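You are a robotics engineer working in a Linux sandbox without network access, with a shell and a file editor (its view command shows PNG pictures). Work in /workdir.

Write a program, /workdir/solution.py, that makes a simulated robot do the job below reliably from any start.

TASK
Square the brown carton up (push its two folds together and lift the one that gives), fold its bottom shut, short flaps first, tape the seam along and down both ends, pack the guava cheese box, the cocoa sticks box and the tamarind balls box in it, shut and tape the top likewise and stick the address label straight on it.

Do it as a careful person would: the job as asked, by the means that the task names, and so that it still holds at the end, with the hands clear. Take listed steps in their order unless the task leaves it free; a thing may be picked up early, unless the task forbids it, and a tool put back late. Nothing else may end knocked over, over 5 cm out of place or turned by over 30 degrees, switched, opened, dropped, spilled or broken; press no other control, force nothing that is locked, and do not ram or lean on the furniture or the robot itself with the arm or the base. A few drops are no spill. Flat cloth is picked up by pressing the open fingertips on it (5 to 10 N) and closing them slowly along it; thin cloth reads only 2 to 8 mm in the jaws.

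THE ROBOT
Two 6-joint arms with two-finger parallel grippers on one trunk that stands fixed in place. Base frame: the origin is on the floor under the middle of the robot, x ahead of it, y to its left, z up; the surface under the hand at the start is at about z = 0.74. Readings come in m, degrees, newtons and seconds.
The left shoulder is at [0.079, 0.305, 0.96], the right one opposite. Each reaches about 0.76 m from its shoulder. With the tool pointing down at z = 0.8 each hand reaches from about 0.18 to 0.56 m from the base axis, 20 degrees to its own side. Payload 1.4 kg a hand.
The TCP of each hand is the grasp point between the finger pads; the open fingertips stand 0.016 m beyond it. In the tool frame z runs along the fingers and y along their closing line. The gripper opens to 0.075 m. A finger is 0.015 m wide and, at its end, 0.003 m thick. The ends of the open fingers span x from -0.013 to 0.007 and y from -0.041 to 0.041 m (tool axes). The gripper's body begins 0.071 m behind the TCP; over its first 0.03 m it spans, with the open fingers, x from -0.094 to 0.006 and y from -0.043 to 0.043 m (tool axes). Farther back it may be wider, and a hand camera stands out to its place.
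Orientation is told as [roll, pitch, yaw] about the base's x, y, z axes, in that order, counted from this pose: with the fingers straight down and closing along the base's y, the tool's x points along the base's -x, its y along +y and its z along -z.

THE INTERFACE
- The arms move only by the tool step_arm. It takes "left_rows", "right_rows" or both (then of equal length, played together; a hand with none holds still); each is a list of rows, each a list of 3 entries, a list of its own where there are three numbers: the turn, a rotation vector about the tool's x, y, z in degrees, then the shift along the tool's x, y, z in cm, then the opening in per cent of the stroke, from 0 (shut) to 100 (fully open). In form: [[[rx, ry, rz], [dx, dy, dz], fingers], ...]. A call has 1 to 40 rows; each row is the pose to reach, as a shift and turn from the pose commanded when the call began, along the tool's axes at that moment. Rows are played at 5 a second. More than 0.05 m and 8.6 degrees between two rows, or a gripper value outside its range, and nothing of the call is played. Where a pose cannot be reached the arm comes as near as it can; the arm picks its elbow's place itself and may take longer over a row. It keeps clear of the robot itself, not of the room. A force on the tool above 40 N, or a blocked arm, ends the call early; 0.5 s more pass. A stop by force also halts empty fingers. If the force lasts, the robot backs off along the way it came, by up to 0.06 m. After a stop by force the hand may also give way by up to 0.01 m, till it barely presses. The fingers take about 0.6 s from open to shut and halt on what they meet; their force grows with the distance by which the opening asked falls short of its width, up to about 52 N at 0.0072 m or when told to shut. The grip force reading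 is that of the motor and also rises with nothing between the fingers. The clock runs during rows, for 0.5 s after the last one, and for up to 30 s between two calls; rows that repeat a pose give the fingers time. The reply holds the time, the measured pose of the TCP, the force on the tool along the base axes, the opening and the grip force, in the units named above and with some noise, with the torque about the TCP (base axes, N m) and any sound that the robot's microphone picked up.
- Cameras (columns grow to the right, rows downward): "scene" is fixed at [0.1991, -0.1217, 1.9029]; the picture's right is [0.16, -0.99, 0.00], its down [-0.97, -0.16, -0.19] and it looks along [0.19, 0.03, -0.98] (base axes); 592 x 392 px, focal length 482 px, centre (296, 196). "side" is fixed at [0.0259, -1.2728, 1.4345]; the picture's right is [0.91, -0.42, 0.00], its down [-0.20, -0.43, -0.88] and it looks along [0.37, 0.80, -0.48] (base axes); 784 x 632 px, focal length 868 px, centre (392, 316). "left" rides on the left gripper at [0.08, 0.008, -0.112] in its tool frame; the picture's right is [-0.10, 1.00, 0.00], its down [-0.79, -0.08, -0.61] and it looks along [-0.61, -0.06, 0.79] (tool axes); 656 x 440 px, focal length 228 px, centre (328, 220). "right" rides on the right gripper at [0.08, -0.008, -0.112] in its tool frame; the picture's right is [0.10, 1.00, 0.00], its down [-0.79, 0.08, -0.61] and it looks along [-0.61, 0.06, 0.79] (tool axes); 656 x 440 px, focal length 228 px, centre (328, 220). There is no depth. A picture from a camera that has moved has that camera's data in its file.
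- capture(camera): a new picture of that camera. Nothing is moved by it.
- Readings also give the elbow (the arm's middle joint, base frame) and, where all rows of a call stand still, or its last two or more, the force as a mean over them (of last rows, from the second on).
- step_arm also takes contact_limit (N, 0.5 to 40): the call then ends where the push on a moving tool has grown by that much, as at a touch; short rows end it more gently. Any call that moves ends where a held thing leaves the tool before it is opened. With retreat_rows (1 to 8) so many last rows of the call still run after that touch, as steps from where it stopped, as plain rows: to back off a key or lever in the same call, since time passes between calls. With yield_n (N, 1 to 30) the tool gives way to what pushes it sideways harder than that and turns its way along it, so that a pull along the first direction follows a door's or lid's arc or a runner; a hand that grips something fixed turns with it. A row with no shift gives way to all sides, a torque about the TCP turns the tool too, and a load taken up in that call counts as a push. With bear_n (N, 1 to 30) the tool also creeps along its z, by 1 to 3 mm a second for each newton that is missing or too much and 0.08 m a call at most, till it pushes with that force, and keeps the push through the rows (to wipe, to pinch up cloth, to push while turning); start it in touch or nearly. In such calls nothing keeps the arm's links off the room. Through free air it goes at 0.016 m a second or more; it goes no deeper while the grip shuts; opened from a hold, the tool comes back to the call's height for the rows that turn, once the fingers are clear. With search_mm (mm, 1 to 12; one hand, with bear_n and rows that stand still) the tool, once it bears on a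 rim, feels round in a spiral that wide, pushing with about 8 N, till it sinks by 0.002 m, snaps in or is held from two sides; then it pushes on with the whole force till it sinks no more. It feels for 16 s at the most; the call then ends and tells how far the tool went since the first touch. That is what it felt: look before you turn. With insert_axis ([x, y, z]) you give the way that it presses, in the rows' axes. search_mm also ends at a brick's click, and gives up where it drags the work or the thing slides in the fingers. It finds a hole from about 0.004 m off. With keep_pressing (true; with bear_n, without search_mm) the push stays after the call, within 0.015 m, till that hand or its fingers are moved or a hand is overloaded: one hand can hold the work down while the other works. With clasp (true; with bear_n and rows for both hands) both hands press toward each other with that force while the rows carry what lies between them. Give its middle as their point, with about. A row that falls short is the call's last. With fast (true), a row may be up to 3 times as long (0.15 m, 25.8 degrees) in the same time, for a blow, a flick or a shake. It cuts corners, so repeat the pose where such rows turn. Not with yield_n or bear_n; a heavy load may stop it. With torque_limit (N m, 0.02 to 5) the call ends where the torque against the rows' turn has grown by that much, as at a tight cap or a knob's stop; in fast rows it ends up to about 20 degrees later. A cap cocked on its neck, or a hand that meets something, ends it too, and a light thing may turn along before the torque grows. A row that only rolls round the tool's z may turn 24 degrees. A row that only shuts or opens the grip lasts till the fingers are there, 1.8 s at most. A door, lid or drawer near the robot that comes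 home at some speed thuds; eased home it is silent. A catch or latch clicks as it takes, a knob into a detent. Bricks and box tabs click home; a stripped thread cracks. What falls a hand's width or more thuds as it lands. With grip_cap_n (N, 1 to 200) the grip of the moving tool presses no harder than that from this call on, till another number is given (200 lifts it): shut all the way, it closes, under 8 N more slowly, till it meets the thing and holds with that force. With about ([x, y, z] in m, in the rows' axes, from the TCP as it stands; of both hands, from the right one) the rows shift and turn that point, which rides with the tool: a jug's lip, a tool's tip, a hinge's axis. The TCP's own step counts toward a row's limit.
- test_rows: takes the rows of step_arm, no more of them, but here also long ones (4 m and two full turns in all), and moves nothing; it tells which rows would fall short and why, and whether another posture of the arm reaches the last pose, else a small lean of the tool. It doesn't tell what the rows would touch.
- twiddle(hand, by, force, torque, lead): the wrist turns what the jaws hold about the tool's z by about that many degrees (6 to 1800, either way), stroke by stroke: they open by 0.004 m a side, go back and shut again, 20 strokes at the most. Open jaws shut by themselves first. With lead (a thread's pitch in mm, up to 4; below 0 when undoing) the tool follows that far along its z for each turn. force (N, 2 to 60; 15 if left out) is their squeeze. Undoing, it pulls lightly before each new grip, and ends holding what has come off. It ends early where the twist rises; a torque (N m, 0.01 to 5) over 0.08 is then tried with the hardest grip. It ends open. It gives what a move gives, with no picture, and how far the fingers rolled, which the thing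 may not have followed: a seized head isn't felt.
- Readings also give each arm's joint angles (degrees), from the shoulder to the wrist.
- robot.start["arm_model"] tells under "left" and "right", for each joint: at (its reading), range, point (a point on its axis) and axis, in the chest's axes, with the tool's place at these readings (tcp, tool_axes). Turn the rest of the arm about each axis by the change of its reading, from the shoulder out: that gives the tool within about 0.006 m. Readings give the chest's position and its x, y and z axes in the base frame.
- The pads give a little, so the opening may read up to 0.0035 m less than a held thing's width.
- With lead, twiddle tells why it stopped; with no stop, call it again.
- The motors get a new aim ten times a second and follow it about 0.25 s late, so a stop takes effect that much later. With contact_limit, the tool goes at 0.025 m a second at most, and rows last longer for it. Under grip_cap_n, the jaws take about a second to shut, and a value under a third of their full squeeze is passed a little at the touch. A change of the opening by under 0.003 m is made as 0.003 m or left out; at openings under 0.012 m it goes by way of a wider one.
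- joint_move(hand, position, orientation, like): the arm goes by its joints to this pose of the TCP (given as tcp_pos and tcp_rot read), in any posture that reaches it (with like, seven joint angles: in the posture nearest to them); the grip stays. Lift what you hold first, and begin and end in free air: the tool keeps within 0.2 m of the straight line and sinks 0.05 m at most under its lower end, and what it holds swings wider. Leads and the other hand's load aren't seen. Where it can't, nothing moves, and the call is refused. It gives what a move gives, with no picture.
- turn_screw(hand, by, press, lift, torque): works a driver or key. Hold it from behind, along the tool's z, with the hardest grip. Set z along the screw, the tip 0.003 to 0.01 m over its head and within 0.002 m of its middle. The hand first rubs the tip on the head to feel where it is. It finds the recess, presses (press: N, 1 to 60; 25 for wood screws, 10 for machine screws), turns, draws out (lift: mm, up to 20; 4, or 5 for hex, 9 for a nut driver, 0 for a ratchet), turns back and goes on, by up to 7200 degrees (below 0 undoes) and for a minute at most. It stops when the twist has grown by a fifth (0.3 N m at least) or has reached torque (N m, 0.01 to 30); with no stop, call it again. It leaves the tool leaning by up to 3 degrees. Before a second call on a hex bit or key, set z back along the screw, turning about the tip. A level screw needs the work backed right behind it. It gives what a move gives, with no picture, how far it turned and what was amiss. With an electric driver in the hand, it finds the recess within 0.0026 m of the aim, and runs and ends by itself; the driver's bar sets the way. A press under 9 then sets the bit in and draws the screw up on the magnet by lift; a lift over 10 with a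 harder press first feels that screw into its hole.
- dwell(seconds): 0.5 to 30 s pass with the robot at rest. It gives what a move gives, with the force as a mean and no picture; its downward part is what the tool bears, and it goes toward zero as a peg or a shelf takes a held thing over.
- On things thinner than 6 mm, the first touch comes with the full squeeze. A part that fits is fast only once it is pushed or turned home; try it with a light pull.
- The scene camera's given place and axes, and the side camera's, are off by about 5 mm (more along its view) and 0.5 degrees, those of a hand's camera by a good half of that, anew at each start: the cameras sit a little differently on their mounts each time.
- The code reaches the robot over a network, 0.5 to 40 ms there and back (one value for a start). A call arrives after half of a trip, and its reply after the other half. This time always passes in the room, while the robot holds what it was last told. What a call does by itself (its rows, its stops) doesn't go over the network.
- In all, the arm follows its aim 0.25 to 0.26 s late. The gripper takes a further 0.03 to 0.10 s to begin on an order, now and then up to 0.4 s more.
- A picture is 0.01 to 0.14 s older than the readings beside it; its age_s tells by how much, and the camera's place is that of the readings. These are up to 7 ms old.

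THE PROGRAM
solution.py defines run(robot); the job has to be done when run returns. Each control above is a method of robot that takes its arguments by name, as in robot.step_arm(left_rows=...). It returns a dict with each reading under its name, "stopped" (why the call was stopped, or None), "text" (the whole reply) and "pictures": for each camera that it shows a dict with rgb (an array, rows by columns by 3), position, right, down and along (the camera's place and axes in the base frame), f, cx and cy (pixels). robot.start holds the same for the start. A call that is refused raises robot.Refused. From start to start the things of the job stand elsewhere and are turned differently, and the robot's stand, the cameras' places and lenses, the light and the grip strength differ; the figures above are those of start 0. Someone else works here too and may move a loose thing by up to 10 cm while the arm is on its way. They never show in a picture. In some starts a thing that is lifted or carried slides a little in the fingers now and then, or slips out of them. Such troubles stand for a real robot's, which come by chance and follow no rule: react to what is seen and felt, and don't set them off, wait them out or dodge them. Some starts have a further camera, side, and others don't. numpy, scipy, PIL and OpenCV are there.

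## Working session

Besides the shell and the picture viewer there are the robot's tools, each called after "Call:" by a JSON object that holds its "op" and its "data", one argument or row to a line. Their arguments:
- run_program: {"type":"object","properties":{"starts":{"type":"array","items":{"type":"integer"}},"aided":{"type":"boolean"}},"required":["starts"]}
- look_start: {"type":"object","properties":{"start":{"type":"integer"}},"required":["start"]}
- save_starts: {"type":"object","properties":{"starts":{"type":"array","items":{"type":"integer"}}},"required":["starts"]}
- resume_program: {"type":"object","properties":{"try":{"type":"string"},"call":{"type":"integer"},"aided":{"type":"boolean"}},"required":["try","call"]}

Start 0 reads:
time: 0.0
left_tcp_pos: [0.3035, 0.3823, 0.9521]
left_tcp_rot: [0.3, 0.4, 0.2]
left_contact_force: [-0.6, 0.1, -0.4]
left_torque: [0.01, 0.02, 0.01]
left_opening: 0.0749
left_grasp_force: 0.1
left_joint angles: [-15.7, 6.6, 0.0, 104.0, 69.7, 90.4, -15.5]
left_elbow: [0.1079, 0.314, 1.222]
right_tcp_pos: [0.2599, -0.2968, 1.0091]
right_tcp_rot: [0.2, 0.0, 0.3]
right_contact_force: [-0.7, -0.2, -1.8]
right_torque: [0.02, 0.0, 0.0]
right_opening: 0.0749
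right_grasp_force: 0.1
right_joint angles: [0.6, -5.9, 0.0, 103.5, 82.3, 89.8, 0.3]
right_elbow: [0.0531, -0.3, 1.223]
chest position: [0.0001, -0.0001, 0.96]
chest axes: [[1.0, 0.0, 0.0], [0.0, 1.0, 0.0], [0.0, 0.0, 1.0]]
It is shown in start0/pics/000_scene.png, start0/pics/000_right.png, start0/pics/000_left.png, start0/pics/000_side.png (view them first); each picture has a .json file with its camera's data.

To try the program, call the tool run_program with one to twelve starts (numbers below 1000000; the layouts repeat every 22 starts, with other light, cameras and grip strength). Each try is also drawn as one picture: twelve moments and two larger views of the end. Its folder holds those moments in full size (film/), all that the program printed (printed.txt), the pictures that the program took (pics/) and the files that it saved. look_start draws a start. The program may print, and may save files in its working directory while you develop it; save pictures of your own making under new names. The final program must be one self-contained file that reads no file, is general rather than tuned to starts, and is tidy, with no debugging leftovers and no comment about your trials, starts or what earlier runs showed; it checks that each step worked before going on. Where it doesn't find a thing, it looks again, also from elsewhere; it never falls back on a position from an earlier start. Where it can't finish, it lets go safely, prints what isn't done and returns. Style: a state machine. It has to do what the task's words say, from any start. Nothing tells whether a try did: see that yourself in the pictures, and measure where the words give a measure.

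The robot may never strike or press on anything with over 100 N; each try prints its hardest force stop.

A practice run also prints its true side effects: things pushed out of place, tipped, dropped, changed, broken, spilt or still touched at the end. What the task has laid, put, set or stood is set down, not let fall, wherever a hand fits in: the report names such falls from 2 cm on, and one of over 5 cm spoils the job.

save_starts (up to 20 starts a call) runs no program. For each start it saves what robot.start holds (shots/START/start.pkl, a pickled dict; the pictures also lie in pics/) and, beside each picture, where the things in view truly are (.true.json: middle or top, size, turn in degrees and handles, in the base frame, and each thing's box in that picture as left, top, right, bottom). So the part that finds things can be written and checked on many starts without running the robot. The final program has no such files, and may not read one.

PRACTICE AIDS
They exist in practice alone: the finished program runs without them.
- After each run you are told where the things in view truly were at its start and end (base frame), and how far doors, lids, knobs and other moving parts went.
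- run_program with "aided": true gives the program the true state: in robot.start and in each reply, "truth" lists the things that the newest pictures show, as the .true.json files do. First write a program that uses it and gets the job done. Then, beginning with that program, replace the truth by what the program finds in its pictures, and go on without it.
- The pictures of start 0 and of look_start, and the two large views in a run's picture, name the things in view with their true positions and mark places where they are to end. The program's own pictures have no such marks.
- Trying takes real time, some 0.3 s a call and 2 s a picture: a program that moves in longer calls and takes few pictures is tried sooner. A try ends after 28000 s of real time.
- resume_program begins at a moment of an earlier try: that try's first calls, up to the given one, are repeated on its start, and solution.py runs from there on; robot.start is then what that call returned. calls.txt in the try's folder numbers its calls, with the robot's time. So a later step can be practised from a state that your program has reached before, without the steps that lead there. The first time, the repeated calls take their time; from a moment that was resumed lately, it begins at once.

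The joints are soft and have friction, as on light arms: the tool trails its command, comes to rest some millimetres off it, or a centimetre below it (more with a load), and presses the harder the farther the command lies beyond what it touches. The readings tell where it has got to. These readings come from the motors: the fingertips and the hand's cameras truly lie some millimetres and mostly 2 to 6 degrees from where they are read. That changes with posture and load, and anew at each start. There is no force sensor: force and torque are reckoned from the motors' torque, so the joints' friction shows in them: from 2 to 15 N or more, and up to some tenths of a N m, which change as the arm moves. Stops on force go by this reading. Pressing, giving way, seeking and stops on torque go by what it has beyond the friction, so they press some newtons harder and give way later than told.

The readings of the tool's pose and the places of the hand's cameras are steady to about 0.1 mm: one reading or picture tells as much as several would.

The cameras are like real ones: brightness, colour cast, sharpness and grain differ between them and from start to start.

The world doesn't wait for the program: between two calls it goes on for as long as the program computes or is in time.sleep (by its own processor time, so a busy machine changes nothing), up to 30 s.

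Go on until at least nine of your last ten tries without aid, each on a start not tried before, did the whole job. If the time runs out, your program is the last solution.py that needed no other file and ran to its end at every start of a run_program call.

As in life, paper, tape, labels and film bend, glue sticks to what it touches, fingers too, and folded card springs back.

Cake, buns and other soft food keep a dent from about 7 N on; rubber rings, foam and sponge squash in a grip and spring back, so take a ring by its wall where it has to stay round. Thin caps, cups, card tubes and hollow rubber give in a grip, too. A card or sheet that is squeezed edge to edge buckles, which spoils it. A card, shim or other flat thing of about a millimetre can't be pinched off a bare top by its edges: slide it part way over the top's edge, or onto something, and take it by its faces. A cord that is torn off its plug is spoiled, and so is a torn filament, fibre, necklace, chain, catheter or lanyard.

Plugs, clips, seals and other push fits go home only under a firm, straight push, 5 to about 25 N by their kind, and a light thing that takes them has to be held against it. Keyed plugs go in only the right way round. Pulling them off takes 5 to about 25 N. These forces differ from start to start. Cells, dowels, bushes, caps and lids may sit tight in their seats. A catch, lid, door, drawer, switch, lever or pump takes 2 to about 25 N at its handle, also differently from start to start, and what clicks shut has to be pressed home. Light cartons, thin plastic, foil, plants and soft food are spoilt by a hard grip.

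```bash
cd /workdir; ls -laR . | head -50; nproc; free -g; python3 -c "import numpy, scipy, cv2, PIL; print(numpy.__version__, scipy.__version__, cv2.__version__, PIL.__version__)"; python3 --version; pip list 2>/dev/null
```

```text
.:
total 16
drwxr-xr-x  4 agent agent 4096 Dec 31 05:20 .
drwxr-xr-x 22 root  root  4096 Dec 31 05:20 ..
drwxr-xr-x  2 agent agent 4096 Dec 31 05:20 pics
drwxr-xr-x  3 agent agent 4096 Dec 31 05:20 start0

./pics:
total 8
drwxr-xr-x 2 agent agent 4096 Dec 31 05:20 .
drwxr-xr-x 4 agent agent 4096 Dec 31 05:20 ..

./start0:
total 12
drwxr-xr-x 3 agent agent 4096 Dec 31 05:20 .
drwxr-xr-x 4 agent agent 4096 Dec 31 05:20 ..
drwxr-xr-x 2 agent agent 4096 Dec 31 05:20 pics

./start0/pics:
total 1836
drwxr-xr-x 2 agent agent   4096 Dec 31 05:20 .
drwxr-xr-x 3 agent agent   4096 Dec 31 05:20 ..
-rw-r--r-- 1 agent agent    198 Jan  1  1970 000_left.json
-rw-r--r-- 1 agent agent 406001 Jan  1  1970 000_left.png
-rw-r--r-- 1 agent agent    198 Jan  1  1970 000_right.json
-rw-r--r-- 1 agent agent 473758 Jan  1  1970 000_right.png
-rw-r--r-- 1 agent agent    198 Jan  1  1970 000_scene.json
-rw-r--r-- 1 agent agent 326434 Jan  1  1970 000_scene.png
-rw-r--r-- 1 agent agent    198 Jan  1  1970 000_side.json
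-rw-r--r-- 1 agent agent 642491 Jan  1  1970 000_side.png
2
               total        used        free      shared  buff/cache   available
Mem:               3           0           3           0           0           3
Swap:              0           0           0
2.3.5 1.16.1 4.12.0 12.3.0
Python 3.13.15
```

View /workdir/start0/pics/000_scene.png

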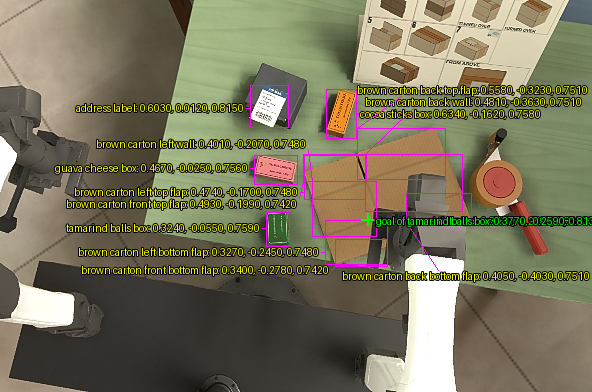

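View /workdir/start0/pics/000_side.png

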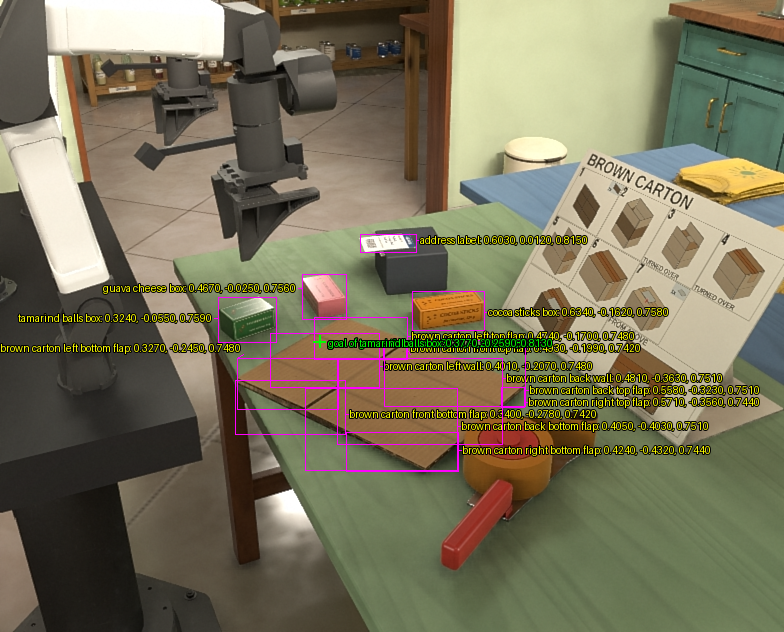

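View /workdir/start0/pics/000_left.png

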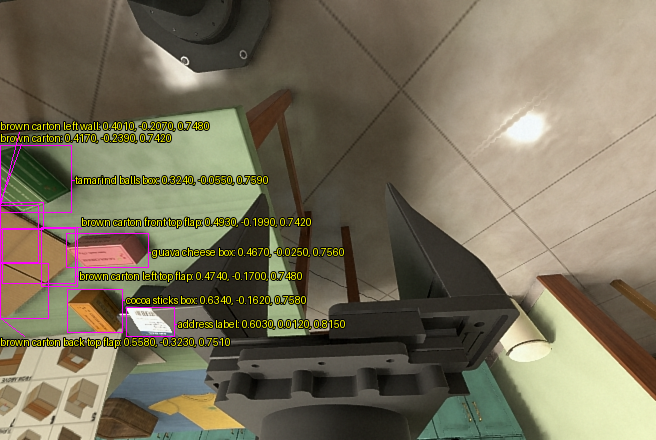

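View /workdir/start0/pics/000_right.png

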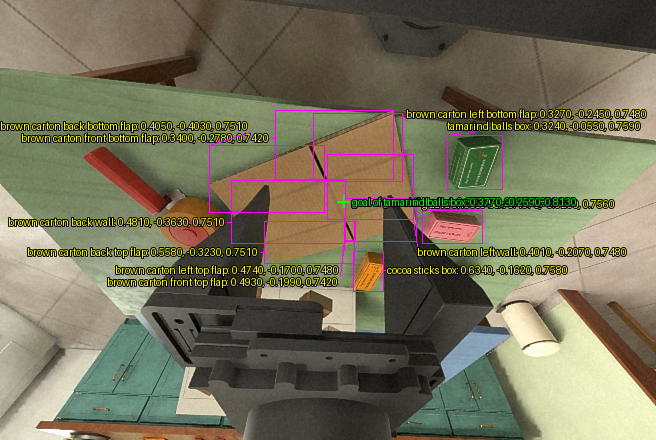

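Call:
{"op": "save_starts", "data": {
  "starts": [0,1,2,3,4,5,6,7,8,9,10,11,12,13,14,15,16,17,18,19]
}}

```text
shots/0: start.pkl, pics/000_scene.true.json, pics/000_right.true.json, pics/000_left.true.json, pics/000_side.true.json
shots/1: start.pkl, pics/000_scene.true.json, pics/000_right.true.json, pics/000_left.true.json, pics/000_side.true.json
shots/2: start.pkl, pics/000_scene.true.json, pics/000_right.true.json, pics/000_left.true.json, pics/000_side.true.json
shots/3: start.pkl, pics/000_scene.true.json, pics/000_right.true.json, pics/000_left.true.json, pics/000_side.true.json
shots/4: start.pkl, pics/000_scene.true.json, pics/000_right.true.json, pics/000_left.true.json, pics/000_side.true.json
shots/5: start.pkl, pics/000_scene.true.json, pics/000_right.true.json, pics/000_left.true.json, pics/000_side.true.json
shots/6: start.pkl, pics/000_scene.true.json, pics/000_right.true.json, pics/000_left.true.json, pics/000_side.true.json
shots/7: start.pkl, pics/000_scene.true.json, pics/000_right.true.json, pics/000_left.true.json, pics/000_side.true.json
shots/8: start.pkl, pics/000_scene.true.json, pics/000_right.true.json, pics/000_left.true.json, pics/000_side.true.json
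shots/9: start.pkl, pics/000_scene.true.json, pics/000_right.true.json, pics/000_left.true.json, pics/000_side.true.json
shots/10: start.pkl, pics/000_scene.true.json, pics/000_right.true.json, pics/000_left.true.json, pics/000_side.true.json
shots/11: start.pkl, pics/000_scene.true.json, pics/000_right.true.json, pics/000_left.true.json, pics/000_side.true.json
shots/12: start.pkl, pics/000_scene.true.json, pics/000_right.true.json, pics/000_left.true.json, pics/000_side.true.json
shots/13: start.pkl, pics/000_scene.true.json, pics/000_right.true.json, pics/000_left.true.json, pics/000_side.true.json
shots/14: start.pkl, pics/000_scene.true.json, pics/000_right.true.json, pics/000_left.true.json, pics/000_side.true.json
shots/15: start.pkl, pics/000_scene.true.json, pics/000_right.true.json, pics/000_left.true.json, pics/000_side.true.json
shots/16: start.pkl, pics/000_scene.true.json, pics/000_right.true.json, pics/000_left.true.json, pics/000_side.true.json
shots/17: start.pkl, pics/000_scene.true.json, pics/000_right.true.json, pics/000_left.true.json, pics/000_side.true.json
shots/18: start.pkl, pics/000_scene.true.json, pics/000_right.true.json, pics/000_left.true.json, pics/000_side.true.json
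shots/19: start.pkl, pics/000_scene.true.json, pics/000_right.true.json, pics/000_left.true.json, pics/000_side.true.json
```

Call:
{"op": "save_starts", "data": {
  "starts": [20,21]
}}

```text
shots/20: start.pkl, pics/000_scene.true.json, pics/000_right.true.json, pics/000_left.true.json, pics/000_side.true.json
shots/21: start.pkl, pics/000_scene.true.json, pics/000_right.true.json, pics/000_left.true.json, pics/000_side.true.json
```

```bash
cd /workdir; ls shots/0/pics; cat shots/0/pics/000_side.true.json; echo; cat shots/0/pics/000_scene.json; python3 -c "
import pickle
d=pickle.load(open('shots/0/start.pkl','rb'))
for k,v in d.items():
    if k!='pictures': print(k,':',v)
for k,v in d['pictures'].items():
    print(k,{a:(b if a!='rgb' else b.shape) for a,b in v.items()})
"
```

```text
000_left.json
000_left.png
000_left.true.json
000_right.json
000_right.png
000_right.true.json
000_scene.json
000_scene.png
000_scene.true.json
000_side.json
000_side.png
000_side.true.json
{"time_s": 0.0, "things": [{"name": "brown carton", "centre": [0.417, -0.239, 0.742], "size": [0.21, 0.101, 0.004], "yaw": -63.0, "tilt": 0, "foot_top_z": [0.74, 0.743]}, {"name": "guava cheese box", "centre": [0.467, -0.025, 0.756], "size": [0.095, 0.048, 0.032], "yaw": -93.0, "tilt": 0, "foot_top_z": [0.74, 0.772], "box": [302, 274, 346, 319]}, {"name": "brown carton inside", "top": [0.377, -0.259, 0.813], "size": [0.198, 0.128], "yaw": -63.0}, {"name": "cocoa sticks box", "centre": [0.634, -0.162, 0.758], "size": [0.11, 0.044, 0.036], "yaw": -8.0, "tilt": 0, "foot_top_z": [0.74, 0.776], "box": [412, 291, 484, 330]}, {"name": "tamarind balls box", "centre": [0.324, -0.055, 0.759], "size": [0.075, 0.05, 0.038], "yaw": 12.0, "tilt": 0, "foot_top_z": [0.74, 0.778], "box": [218, 297, 276, 342]},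 {"name": "address label", "centre": [0.603, 0.012, 0.815], "size": [0.06, 0.09, 0.0], "yaw": -104.0, "tilt": 0, "foot_top_z": [0.814, 0.816], "box": [360, 234, 416, 252]}, {"name": "brown carton left bottom flap", "centre": [0.327, -0.245, 0.748], "handles": [[0.314, -0.278, 0.749]], "moves": "turns", "axis": [0.46, -0.89, 0.03], "pivot": [0.359, -0.229, 0.748], "now": 0.0, "shut_open": [90.0, 0.0], "box": [237, 358, 338, 409]}, {"name": "brown carton front bottom flap", "centre": [0.34, -0.278, 0.742], "handles": [[0.3, -0.261, 0.742]], "moves": "turns", "axis": [-0.46, 0.89, 0.0], "pivot": [0.372, -0.262, 0.742], "now": 0.0, "shut_open": [90.0, 0.0], "box": [235, 380, 345, 434]}, {"name": "brown carton left wall", "centre": [0.401, -0.207, 0.748], "moves": "turns", "axis": [-0.89, -0.46, 0.0], "pivot": [0.433, -0.27, 0.749], "now": 2.0, "shut_open": [90.0, 0.0], "box": [270, 333, 379, 387]}, {"name": "brown carton back bottom flap", "centre": [0.405, -0.403, 0.751], "handles": [[0.396, -0.445, 0.751]], "moves": "turns", "axis": [0.46, -0.89, 0.0], "pivot": [0.436, -0.386, 0.751], "now": 0.0, "shut_open": [90.0, 0.0], "box": [305, 388, 457, 470]}, {"name": "brown carton right bottom flap", "centre": [0.424, -0.432, 0.744], "handles": [[0.39, -0.425, 0.743]], "moves": "turns", "axis": [-0.46, 0.89, -0.03], "pivot": [0.456, -0.416, 0.744], "now": -0.0, "shut_open": [90.0, 0.0], "box": [346, 432, 458, 471]}, {"name": "brown carton back wall", "centre": [0.481, -0.363, 0.751], "moves": "turns", "axis": [-0.89, -0.46, 0.0], "pivot": [0.53, -0.456, 0.749], "now": 178.0, "shut_open": [90.0, 0.0], "box": [337, 358, 502, 444]}, {"name": "brown carton left top flap", "centre": [0.474, -0.17, 0.748], "handles": [[0.498, -0.157, 0.748]], "moves": "turns", "axis": [-0.46, 0.89, -0.03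], "pivot": [0.442, -0.186, 0.748], "now": 0.0, "shut_open": [90.0, 0.0], "box": [314, 317, 407, 359]}, {"name": "brown carton front top flap", "centre": [0.493, -0.199, 0.742], "handles": [[0.518, -0.186, 0.742]], "moves": "turns", "axis": [0.46, -0.89, 0.0], "pivot": [0.462, -0.215, 0.742], "now": 0.0, "shut_open": [90.0, 0.0], "box": [383, 343, 406, 358]}, {"name": "brown carton back top flap", "centre": [0.558, -0.323, 0.751], "handles": [[0.582, -0.311, 0.751]], "moves": "turns", "axis": [-0.46, 0.89, 0.0], "pivot": [0.526, -0.34, 0.751], "now": 0.0, "shut_open": [90.0, 0.0], "box": [384, 340, 525, 406]}, {"name": "brown carton right top flap", "centre": [0.571, -0.356, 0.744], "handles": [[0.595, -0.343, 0.744]], "moves": "turns", "axis": [0.46, -0.89, 0.03], "pivot": [0.539, -0.372, 0.744], "now": -0.0, "shut_open": [90.0, 0.0], "box": [501, 387, 524, 407]}]}
{"position": [0.1991, -0.1217, 1.9029], "right": [0.1637, -0.9865, 0.0], "down": [-0.9688, -0.1607, -0.1887], "along": [0.1862, 0.0309, -0.982], "f": 481.7, "cx": 296.0, "cy": 196.0, "age_s": 0.132}stopped : None
text : time: 0.0
left_tcp_pos: [0.3035, 0.3823, 0.9521]
left_tcp_rot: [0.3, 0.4, 0.2]
left_contact_force: [-0.6, 0.1, -0.4]
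left_torque: [0.01, 0.02, 0.01]
left_opening: 0.0749
left_grasp_force: 0.1
left_joint angles: [-15.7, 6.6, 0.0, 104.0, 69.7, 90.4, -15.5]
left_elbow: [0.1079, 0.314, 1.222]
right_tcp_pos: [0.2599, -0.2968, 1.0091]
right_tcp_rot: [0.2, 0.0, 0.3]
right_contact_force: [-0.7, -0.2, -1.8]
right_torque: [0.02, 0.0, 0.0]
right_opening: 0.0749
right_grasp_force: 0.1
right_joint angles: [0.6, -5.9, 0.0, 103.5, 82.3, 89.8, 0.3]
right_elbow: [0.0531, -0.3, 1.223]
chest position: [0.0001, -0.0001, 0.96]
chest axes: [[1.0, 0.0, 0.0], [0.0, 1.0, 0.0], [0.0, 0.0, 1.0]]
time : 0.0
left_tcp_pos : [0.3035, 0.3823, 0.9521]
left_tcp_rot : [0.3, 0.4, 0.2]
left_contact_force : [-0.6, 0.1, -0.4]
left_torque : [0.01, 0.02, 0.01]
left_opening : 0.0749
left_grasp_force : 0.1
left_joint angles : [-15.7, 6.6, 0.0, 104.0, 69.7, 90.4, -15.5]
left_elbow : [0.1079, 0.314, 1.222]
right_tcp_pos : [0.2599, -0.2968, 1.0091]
right_tcp_rot : [0.2, 0.0, 0.3]
right_contact_force : [-0.7, -0.2, -1.8]
right_torque : [0.02, 0.0, 0.0]
right_opening : 0.0749
right_grasp_force : 0.1
right_joint angles : [0.6, -5.9, 0.0, 103.5, 82.3, 89.8, 0.3]
right_elbow : [0.0531, -0.3, 1.223]
chest position : [0.0001, -0.0001, 0.96]
chest axes : [[1.0, 0.0, 0.0], [0.0, 1.0, 0.0], [0.0, 0.0, 1.0]]
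arm_model : {'left': {'at': [-15.74, 6.57, 0.0, 104.05, 69.72, 90.44, -15.51], 'range': [[-148.0, 173.0], [-88.0, 118.0], [0.0, 0.0], [2.0, 175.0], [-88.0, 88.0], [2.0, 178.0], [-118.0, 118.0]], 'point': [[0.06, 0.3, -0.0409], [0.0793, 0.3054, 0.0], [0.0793, 0.3054, 0.0], [0.1084, 0.3136, 0.2623], [0.3494, 0.3815, 0.2321], [0.387, 0.3922, 0.1579], [0.3487, 0.3816, 0.1228]], 'axis': [[0.0, 0.0, -1.0], [-0.2713, 0.9625, 0.0], [0.0, 0.0, 0.0], [-0.2713, 0.9625, 0.0], [-0.2713, 0.9625, 0.0], [0.9625, 0.2713, -0.0059], [0.0077, -0.0057, 1.0]], 'slides': [False, False, False, False, False, False, False], 'tcp': [0.3037, 0.3822, -0.0078], 'tool_axes': [[-1.0, -0.004, 0.0077], [-0.004, 1.0, 0.0058], [-0.0077, 0.0057, -1.0]]}, 'right': {'at': [0.61, -5.86, 0.0, 103.5, 82.33, 89.8, 0.33], 'range': [[-148.0, 173.0], [-88.0, 118.0], [0.0, 0.0], [2.0, 175.0], [-88.0, 88.0], [2.0, 178.0], [-118.0, 118.0]], 'point': [[0.06, -0.3, -0.0409], [0.08, -0.2998, 0.0], [0.08, -0.2998, 0.0], [0.0531, -0.3, 0.2626], [0.3039, -0.2974, 0.2895], [0.3434, -0.297, 0.2155], [0.3039, -0.2973, 0.1802]], 'axis': [[0.0, 0.0, 1.0], [-0.0106, 0.9999, 0.0], [0.0, 0.0, 0.0], [-0.0106, 0.9999, 0.0], [-0.0106, 0.9999, 0.0], [-0.9999, -0.0106, -0.0006], [0.0005, 0.0035, -1.0]], 'slides': [False, False, False, False, False, False, False], 'tcp': [0.26, -0.297, 0.0492], 'tool_axes': [[-1.0, -0.0048, -0.0005], [-0.0048, 1.0, 0.0035], [0.0005, 0.0035, -1.0]]}}
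scene {'position': array([ 0.1991, -0.1217,  1.9029]), 'right': array([ 0.1637, -0.9865,  0.    ]), 'down': array([-0.9688, -0.1607, -0.1887]), 'along': array([ 0.1862,  0.0309, -0.982 ]), 'f': 481.7, 'cx': 296.0, 'cy': 196.0, 'age_s': 0.132, 'rgb': (392, 592, 3)}
right {'position': array([ 0.1793, -0.3062,  1.1208]), 'right': array([-0.1005,  0.995 ,  0.0025]), 'down': array([0.7864, 0.0779, 0.6128]), 'along': array([ 0.6095,  0.0636, -0.7902]), 'f': 228.2, 'cx': 328.0, 'cy': 220.0, 'age_s': 0.113, 'rgb': (440, 656, 3)}
left {'position': array([0.2249, 0.3888, 1.0645]), 'right': array([0.0952, 0.9954, 0.0043]), 'down': array([ 0.7916, -0.0784,  0.606 ]), 'along': array([ 0.6036, -0.0543, -0.7955]), 'f': 228.2, 'cx': 328.0, 'cy': 220.0, 'age_s': 0.105, 'rgb': (440, 656, 3)}
side {'position': array([ 0.0259, -1.2728,  1.4345]), 'right': array([ 0.9086, -0.4176,  0.    ]), 'down': array([-0.1992, -0.4335, -0.8789]), 'along': array([ 0.367 ,  0.7986, -0.4771]), 'f': 868.2, 'cx': 392.0, 'cy': 316.0, 'age_s': 0.111, 'rgb': (632, 784, 3)}
```

```bash
cd /workdir; mkdir -p tmp; cat > mont.py <<'EOF'
import sys
from PIL import Image, ImageDraw
def mont(files, out, cols=3, scale=1.0, crop=None, labels=None):
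    ims=[Image.open(f).convert('RGB') if isinstance(f,str) else f for f in files]
    if crop: ims=[i.crop(crop) for i in ims]
    ims=[i.resize((int(i.width*scale),int(i.height*scale)),Image.LANCZOS) for i in ims]
    w=max(i.width for i in ims);h=max(i.height for i in ims)
    rows=(len(ims)+cols-1)//cols
    M=Image.new('RGB',(w*cols,h*rows))
    d=ImageDraw.Draw(M)
    for k,i in enumerate(ims):
        M.paste(i,((k%cols)*w,(k//cols)*h))
        lab = labels[k] if labels else (files[k][-28:] if isinstance(files[k],str) else str(k))
        d.rectangle([(k%cols)*w,(k//cols)*h,(k%cols)*w+6*len(lab)+4,(k//cols)*h+12],fill=(0,0,0))
        d.text(((k%cols)*w+2,(k//cols)*h),lab,fill=(255,255,0))
    M.save(out)
if __name__=='__main__':
    mont(sys.argv[4:],sys.argv[1],int(sys.argv[2]),float(sys.argv[3]))
EOF
python3 mont.py tmp/a.png 3 1 $(for i in 0 1 2 3 4 5 6 7 8 9 10 11; do echo shots/$i/pics/000_scene.png; done)
python3 mont.py tmp/b.png 3 1 $(for i in 12 13 14 15 16 17 18 19 20 21; do echo shots/$i/pics/000_scene.png; done)
python3 - <<'EOF'
import json,pickle,glob
for s in range(22):
    th={}
    for f in glob.glob(f'shots/{s}/pics/*.true.json'):
        for t in json.load(open(f))['things']: th[t['name']]=t
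    d=pickle.load(open(f'shots/{s}/start.pkl','rb'))
    print(s, list(d['pictures']), d['left_tcp_pos'], d['right_tcp_pos'], d['chest position'], d['pictures']['scene']['position'], d['pictures']['scene']['f'],d['pictures']['scene']['rgb'].shape)
    for n,t in th.items():
        if 'flap' in n or 'wall' in n: continue
        print('   ',n,t.get('centre',t.get('top')),t.get('size'),t.get('yaw'),t.get('tilt'))
EOF
```

```text
0 ['scene', 'right', 'left', 'side'] [0.3035, 0.3823, 0.9521] [0.2599, -0.2968, 1.0091] [0.0001, -0.0001, 0.96] [ 0.1991 -0.1217  1.9029] 481.7 (392, 592, 3)
    brown carton [0.417, -0.239, 0.742] [0.21, 0.101, 0.004] -63.0 0
    guava cheese box [0.467, -0.025, 0.756] [0.095, 0.048, 0.032] -93.0 0
    brown carton inside [0.377, -0.259, 0.813] [0.198, 0.128] -63.0 None
    cocoa sticks box [0.634, -0.162, 0.758] [0.11, 0.044, 0.036] -8.0 0
    tamarind balls box [0.324, -0.055, 0.759] [0.075, 0.05, 0.038] 12.0 0
    address label [0.603, 0.012, 0.815] [0.06, 0.09, 0.0] -104.0 0
1 ['scene', 'right', 'left', 'side'] [0.2765, 0.4397, 1.0093] [0.3063, -0.1334, 1.0011] [0.0, -0.0, 0.9599] [0.1538 0.4559 2.1458] 538.5 (392, 592, 3)
    brown carton [0.296, -0.156, 0.742] [0.21, 0.101, 0.004] -109.0 0
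    guava cheese box [0.278, 0.185, 0.756] [0.095, 0.048, 0.032] 98.0 0
    brown carton inside [0.254, -0.142, 0.813] [0.198, 0.128] -109.0 None
    cocoa sticks box [0.362, 0.065, 0.758] [0.11, 0.044, 0.036] 5.0 0
    tamarind balls box [0.2, 0.041, 0.759] [0.075, 0.05, 0.038] -131.0 0
    address label [0.421, 0.176, 0.815] [0.06, 0.09, 0.0] -94.0 0
2 ['scene', 'right', 'left', 'side'] [0.3169, 0.1077, 0.9558] [0.3569, -0.1685, 0.9559] [0.0001, 0.0, 0.9601] [0.1122 0.1427 1.7579] 502.0 (392, 592, 3)
    brown carton [0.399, -0.11, 0.742] [0.21, 0.101, 0.004] -3.0 0
    guava cheese box [0.344, 0.06, 0.756] [0.095, 0.048, 0.032] 5.0 0
    brown carton inside [0.397, -0.154, 0.813] [0.198, 0.128] -3.0 None
    cocoa sticks box [0.426, 0.144, 0.758] [0.11, 0.044, 0.036] -18.0 0
    tamarind balls box [0.479, 0.315, 0.759] [0.075, 0.05, 0.038] 31.0 0
    address label [0.589, 0.226, 0.815] [0.06, 0.09, 0.0] -120.0 0
    label feeder [0.622, 0.207, 0.777] [0.12, 0.118, 0.075] -120.0 0
3 ['scene', 'right', 'left', 'side'] [0.2695, 0.455, 1.0017] [0.3154, -0.1135, 0.9557] [-0.0, -0.0001, 0.96] [ 0.6219 -0.0447  1.8549] 346.9 (392, 592, 3)
    brown carton [0.505, -0.149, 0.742] [0.21, 0.101, 0.004] -78.0 0
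    guava cheese box [0.475, 0.258, 0.756] [0.095, 0.048, 0.032] -82.0 0
    brown carton inside [0.461, -0.158, 0.813] [0.198, 0.128] -78.0 None
    cocoa sticks box [0.666, 0.059, 0.758] [0.11, 0.044, 0.036] -1.0 0
    tamarind balls box [0.498, 0.073, 0.759] [0.075, 0.05, 0.038] -19.0 0
    address label [0.684, 0.173, 0.815] [0.06, 0.09, 0.0] -79.0 0
4 ['scene', 'right', 'left', 'side'] [0.3217, 0.5309, 0.9558] [0.313, -0.1186, 0.9559] [-0.0, 0.0, 0.9597] [0.1908 0.2919 1.8209] 452.5 (392, 592, 3)
    guava cheese box [0.325, 0.209, 0.756] [0.095, 0.048, 0.032] 9.0 0
    brown carton inside [0.521, -0.103, 0.813] [0.198, 0.128] -154.0 None
    cocoa sticks box [0.484, 0.239, 0.758] [0.11, 0.044, 0.036] 3.0 0
    tamarind balls box [0.29, 0.111, 0.759] [0.075, 0.05, 0.038] 108.0 0
    address label [0.493, 0.14, 0.815] [0.06, 0.09, 0.0] -90.0 0
5 ['scene', 'right', 'left', 'side'] [0.2877, 0.4178, 0.9547] [0.3462, -0.1893, 0.9559] [0.0001, -0.0001, 0.9599] [0.1788 0.162  1.7944] 341.4 (392, 592, 3)
    brown carton [0.435, -0.235, 0.742] [0.21, 0.101, 0.004] -100.0 0
    guava cheese box [0.403, 0.15, 0.756] [0.095, 0.048, 0.032] -50.0 0
    brown carton inside [0.391, -0.227, 0.813] [0.198, 0.128] -100.0 None
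    cocoa sticks box [0.559, 0.014, 0.758] [0.11, 0.044, 0.036] 168.0 0
    tamarind balls box [0.393, 0.037, 0.759] [0.075, 0.05, 0.038] 136.0 0
    address label [0.562, 0.139, 0.815] [0.06, 0.09, 0.0] -94.0 0
6 ['scene', 'right', 'left', 'side'] [0.281, 0.4298, 0.9544] [0.3427, -0.1945, 0.9561] [-0.0, 0.0, 0.96] [0.1008 0.1778 1.766 ] 520.6 (392, 592, 3)
    brown carton [0.443, -0.206, 0.742] [0.21, 0.101, 0.004] -103.0 0
    guava cheese box [0.438, 0.205, 0.756] [0.095, 0.048, 0.032] 118.0 0
    brown carton inside [0.399, -0.196, 0.813] [0.198, 0.128] -103.0 None
    cocoa sticks box [0.478, 0.018, 0.758] [0.11, 0.044, 0.036] -13.0 0
    tamarind balls box [0.35, 0.073, 0.759] [0.075, 0.05, 0.038] -85.0 0
    address label [0.54, 0.129, 0.815] [0.06, 0.09, 0.0] -82.0 0
7 ['scene', 'right', 'left', 'side'] [0.2724, 0.0192, 0.9562] [0.2659, -0.292, 1.0264] [-0.0, 0.0001, 0.9603] [ 1.2490e-01 -3.0000e-04  1.7231e+00] 475.7 (392, 592, 3)
    brown carton [0.358, -0.254, 0.742] [0.21, 0.101, 0.004] -71.0 0
    guava cheese box [0.328, 0.146, 0.756] [0.095, 0.048, 0.032] 42.0 0
    brown carton inside [0.316, -0.268, 0.813] [0.198, 0.128] -71.0 None
    cocoa sticks box [0.367, -0.074, 0.758] [0.11, 0.044, 0.036] -3.0 0
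    tamarind balls box [0.31, 0.013, 0.759] [0.075, 0.05, 0.038] 91.0 0
    address label [0.493, 0.088, 0.815] [0.06, 0.09, 0.0] -68.0 0
    label feeder [0.528, 0.102, 0.777] [0.12, 0.118, 0.075] -68.0 0
8 ['scene', 'right', 'left', 'side'] [0.2564, 0.4701, 0.9918] [0.3076, -0.1292, 0.9558] [-0.0, 0.0, 0.9599] [0.5648 0.259  1.801 ] 353.2 (392, 592, 3)
    brown carton [0.468, -0.128, 0.742] [0.21, 0.101, 0.004] 7.0 0
    guava cheese box [0.415, 0.228, 0.756] [0.095, 0.048, 0.032] -167.0 0
    brown carton inside [0.473, -0.173, 0.813] [0.198, 0.128] 7.0 None
    cocoa sticks box [0.42, 0.352, 0.758] [0.11, 0.044, 0.036] 148.0 0
    tamarind balls box [0.46, 0.125, 0.759] [0.075, 0.05, 0.038] 89.0 0
    address label [0.533, 0.213, 0.815] [0.06, 0.09, 0.0] -94.0 0
9 ['scene', 'right', 'left', 'side'] [0.3127, 0.1212, 0.9843] [0.305, -0.1343, 1.0113] [0.0, -0.0002, 0.9598] [ 0.2428 -0.3522  1.7342] 428.6 (392, 592, 3)
    brown carton [0.376, -0.155, 0.742] [0.21, 0.101, 0.004] -66.0 0
    guava cheese box [0.503, 0.315, 0.756] [0.095, 0.048, 0.032] -63.0 0
    brown carton inside [0.335, -0.173, 0.813] [0.198, 0.128] -66.0 None
    cocoa sticks box [0.562, 0.018, 0.758] [0.11, 0.044, 0.036] 149.0 0
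    tamarind balls box [0.306, 0.098, 0.759] [0.075, 0.05, 0.038] -104.0 0
    address label [0.537, 0.18, 0.815] [0.06, 0.09, 0.0] -87.0 0
    label feeder [0.574, 0.182, 0.777] [0.12, 0.118, 0.075] -87.0 0
10 ['scene', 'right', 'left', 'side'] [0.2659, 0.454, 0.9552] [0.3123, -0.1211, 0.9946] [-0.0001, 0.0001, 0.9601] [0.3601 0.1283 1.8268] 461.6 (392, 592, 3)
    brown carton [0.503, -0.135, 0.742] [0.21, 0.101, 0.004] -98.0 0
    guava cheese box [0.367, 0.151, 0.756] [0.095, 0.048, 0.032] -1.0 0
    brown carton inside [0.459, -0.129, 0.813] [0.198, 0.128] -98.0 None
    cocoa sticks box [0.544, 0.039, 0.758] [0.11, 0.044, 0.036] -3.0 0
    tamarind balls box [0.49, 0.128, 0.759] [0.075, 0.05, 0.038] -77.0 0
    address label [0.571, 0.175, 0.815] [0.06, 0.09, 0.0] -82.0 0
11 ['scene', 'right', 'left', 'side'] [0.2966, 0.4021, 0.9549] [0.3326, -0.3024, 1.0034] [0.0001, 0.0, 0.9602] [0.1159 0.1561 1.8565] 415.3 (392, 592, 3)
    guava cheese box [0.288, 0.057, 0.756] [0.095, 0.048, 0.032] 58.0 0
    brown carton inside [0.359, -0.213, 0.813] [0.198, 0.128] -76.0 None
    cocoa sticks box [0.369, -0.049, 0.758] [0.11, 0.044, 0.036] 0.0 0
    tamarind balls box [0.476, 0.006, 0.759] [0.075, 0.05, 0.038] -87.0 0
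    address label [0.559, 0.033, 0.815] [0.06, 0.09, 0.0] -96.0 0
    red tape gun [0.406, -0.531, 0.769] [0.307, 0.125, 0.058] 8.0 0
12 ['scene', 'right', 'left', 'side'] [0.281, 0.4329, 1.0078] [0.3566, -0.1704, 0.956] [0.0, 0.0, 0.96] [0.5052 0.1422 2.1998] 538.5 (392, 592, 3)
    brown carton [0.428, -0.217, 0.742] [0.21, 0.101, 0.004] 172.0 0
    guava cheese box [0.274, 0.069, 0.756] [0.095, 0.048, 0.032] 112.0 0
    brown carton inside [0.434, -0.173, 0.813] [0.198, 0.128] 172.0 None
    cocoa sticks box [0.53, 0.043, 0.758] [0.11, 0.044, 0.036] -110.0 0
    tamarind balls box [0.401, 0.091, 0.759] [0.075, 0.05, 0.038] -72.0 0
    address label [0.47, 0.216, 0.815] [0.06, 0.09, 0.0] -74.0 0
13 ['scene', 'right', 'left', 'side'] [0.3261, 0.0762, 0.9556] [0.2868, -0.1701, 1.0129] [0.0001, -0.0, 0.9599] [0.0474 0.1212 1.6808] 499.3 (392, 592, 3)
    brown carton [0.295, -0.157, 0.742] [0.21, 0.101, 0.004] -86.0 0
    guava cheese box [0.229, 0.1, 0.756] [0.095, 0.048, 0.032] -96.0 0
    brown carton inside [0.25, -0.16, 0.813] [0.198, 0.128] -86.0 None
    cocoa sticks box [0.52, 0.011, 0.758] [0.11, 0.044, 0.036] 7.0 0
    tamarind balls box [0.325, 0.048, 0.759] [0.075, 0.05, 0.038] -153.0 0
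    address label [0.329, 0.195, 0.815] [0.06, 0.09, 0.0] -65.0 0
    label feeder [0.363, 0.211, 0.777] [0.12, 0.118, 0.075] -65.0 0
    leaflet [0.699, -0.113, 0.873] [0.42, 0.193, 0.265] -92.0 0
14 ['scene', 'right', 'left', 'side'] [0.3149, 0.3467, 0.9519] [0.2968, -0.3729, 1.0161] [-0.0, 0.0001, 0.96] [4.1450e-01 1.3000e-03 1.9199e+00] 461.6 (392, 592, 3)
    brown carton [0.297, -0.304, 0.742] [0.21, 0.101, 0.004] 4.0 0
    guava cheese box [0.352, 0.073, 0.756] [0.095, 0.048, 0.032] 157.0 0
    brown carton inside [0.3, -0.349, 0.813] [0.198, 0.128] 4.0 None
    cocoa sticks box [0.397, -0.093, 0.758] [0.11, 0.044, 0.036] 106.0 0
    tamarind balls box [0.266, -0.063, 0.759] [0.075, 0.05, 0.038] -131.0 0
    address label [0.539, -0.002, 0.815] [0.06, 0.09, 0.0] -53.0 0
    red tape gun [0.425, -0.589, 0.769] [0.307, 0.125, 0.058] 24.0 0
15 ['scene', 'right', 'left', 'side'] [0.2875, 0.4196, 0.9838] [0.3099, -0.2442, 0.9849] [0.0, 0.0, 0.9599] [ 0.55   -0.0957  1.873 ] 271.7 (392, 592, 3)
    brown carton [0.535, -0.21, 0.742] [0.21, 0.101, 0.004] -90.0 0
    guava cheese box [0.435, 0.009, 0.756] [0.095, 0.048, 0.032] -19.0 0
    brown carton inside [0.49, -0.21, 0.813] [0.198, 0.128] -90.0 None
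    cocoa sticks box [0.593, -0.045, 0.758] [0.11, 0.044, 0.036] 45.0 0
    tamarind balls box [0.376, 0.107, 0.759] [0.075, 0.05, 0.038] -47.0 0
    address label [0.593, 0.09, 0.815] [0.06, 0.09, 0.0] -90.0 0
16 ['scene', 'right', 'left', 'side'] [0.2574, 0.0873, 1.0213] [0.3285, -0.2193, 0.9558] [0.0, -0.0, 0.96] [0.2504 0.0045 1.7293] 426.4 (392, 592, 3)
    guava cheese box [0.27, 0.143, 0.756] [0.095, 0.048, 0.032] 119.0 0
    brown carton inside [0.491, -0.139, 0.813] [0.198, 0.128] -172.0 None
    cocoa sticks box [0.549, 0.016, 0.758] [0.11, 0.044, 0.036] 34.0 0
    tamarind balls box [0.315, -0.01, 0.759] [0.075, 0.05, 0.038] -165.0 0
    address label [0.493, 0.14, 0.815] [0.06, 0.09, 0.0] -90.0 0
17 ['scene', 'right', 'left', 'side'] [0.2601, 0.4644, 0.9813] [0.357, -0.1679, 0.9561] [0.0001, -0.0, 0.9599] [0.1881 0.0353 1.8092] 431.7 (392, 592, 3)
    brown carton [0.389, -0.111, 0.742] [0.21, 0.101, 0.004] -64.0 0
    guava cheese box [0.254, 0.234, 0.756] [0.095, 0.048, 0.032] -88.0 0
    brown carton inside [0.349, -0.131, 0.813] [0.198, 0.128] -64.0 None
    cocoa sticks box [0.453, 0.109, 0.758] [0.11, 0.044, 0.036] -4.0 0
    tamarind balls box [0.217, 0.085, 0.759] [0.075, 0.05, 0.038] 129.0 0
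    address label [0.396, 0.215, 0.815] [0.06, 0.09, 0.0] -75.0 0
18 ['scene', 'right', 'left', 'side'] [0.3055, 0.3801, 0.9523] [0.2777, -0.2808, 0.9781] [-0.0001, -0.0, 0.96] [0.2193 0.2036 1.823 ] 495.9 (392, 592, 3)
    brown carton [0.368, -0.247, 0.742] [0.21, 0.101, 0.004] -47.0 0
    guava cheese box [0.383, 0.095, 0.756] [0.095, 0.048, 0.032] -31.0 0
    brown carton inside [0.336, -0.277, 0.813] [0.198, 0.128] -47.0 None
    cocoa sticks box [0.463, -0.086, 0.758] [0.11, 0.044, 0.036] 2.0 0
    tamarind balls box [0.324, -0.023, 0.759] [0.075, 0.05, 0.038] 56.0 0
    address label [0.601, -0.003, 0.815] [0.06, 0.09, 0.0] -91.0 0
19 ['scene', 'right', 'left', 'side'] [0.3013, 0.3879, 0.9525] [0.364, -0.3471, 0.9558] [0.0001, 0.0001, 0.9599] [0.1267 0.0241 1.8215] 492.8 (392, 592, 3)
    guava cheese box [0.369, 0.125, 0.756] [0.095, 0.048, 0.032] -62.0 0
    brown carton inside [0.31, -0.274, 0.813] [0.198, 0.128] -59.0 None
    cocoa sticks box [0.477, -0.009, 0.758] [0.11, 0.044, 0.036] -13.0 0
    tamarind balls box [0.278, -0.027, 0.759] [0.075, 0.05, 0.038] -30.0 0
    address label [0.468, 0.127, 0.815] [0.06, 0.09, 0.0] -89.0 0
20 ['scene', 'right', 'left', 'side'] [0.2689, 0.4497, 1.0059] [0.3424, -0.196, 0.956] [0.0, -0.0001, 0.96] [0.2061 0.2165 1.7956] 485.3 (392, 592, 3)
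    guava cheese box [0.452, 0.111, 0.756] [0.095, 0.048, 0.032] 10.0 0
    brown carton inside [0.548, -0.129, 0.813] [0.198, 0.128] -173.0 None
    cocoa sticks box [0.361, 0.034, 0.758] [0.11, 0.044, 0.036] -91.0 0
    tamarind balls box [0.449, 0.194, 0.759] [0.075, 0.05, 0.038] 166.0 0
    address label [0.543, 0.14, 0.815] [0.06, 0.09, 0.0] -90.0 0
21 ['scene', 'right', 'left', 'side'] [0.2934, 0.4127, 1.014] [0.3255, -0.2833, 0.9554] [-0.0, -0.0002, 0.9599] [0.1679 0.0828 1.8155] 498.3 (392, 592, 3)
    brown carton [0.459, -0.255, 0.742] [0.21, 0.101, 0.004] -124.0 0
    guava cheese box [0.38, 0.028, 0.756] [0.095, 0.048, 0.032] 83.0 0
    brown carton inside [0.423, -0.23, 0.813] [0.198, 0.128] -124.0 None
    cocoa sticks box [0.522, -0.036, 0.758] [0.11, 0.044, 0.036] 163.0 0
    tamarind balls box [0.335, 0.164, 0.759] [0.075, 0.05, 0.038] -99.0 0
    address label [0.487, 0.126, 0.815] [0.06, 0.09, 0.0] -76.0 0
```

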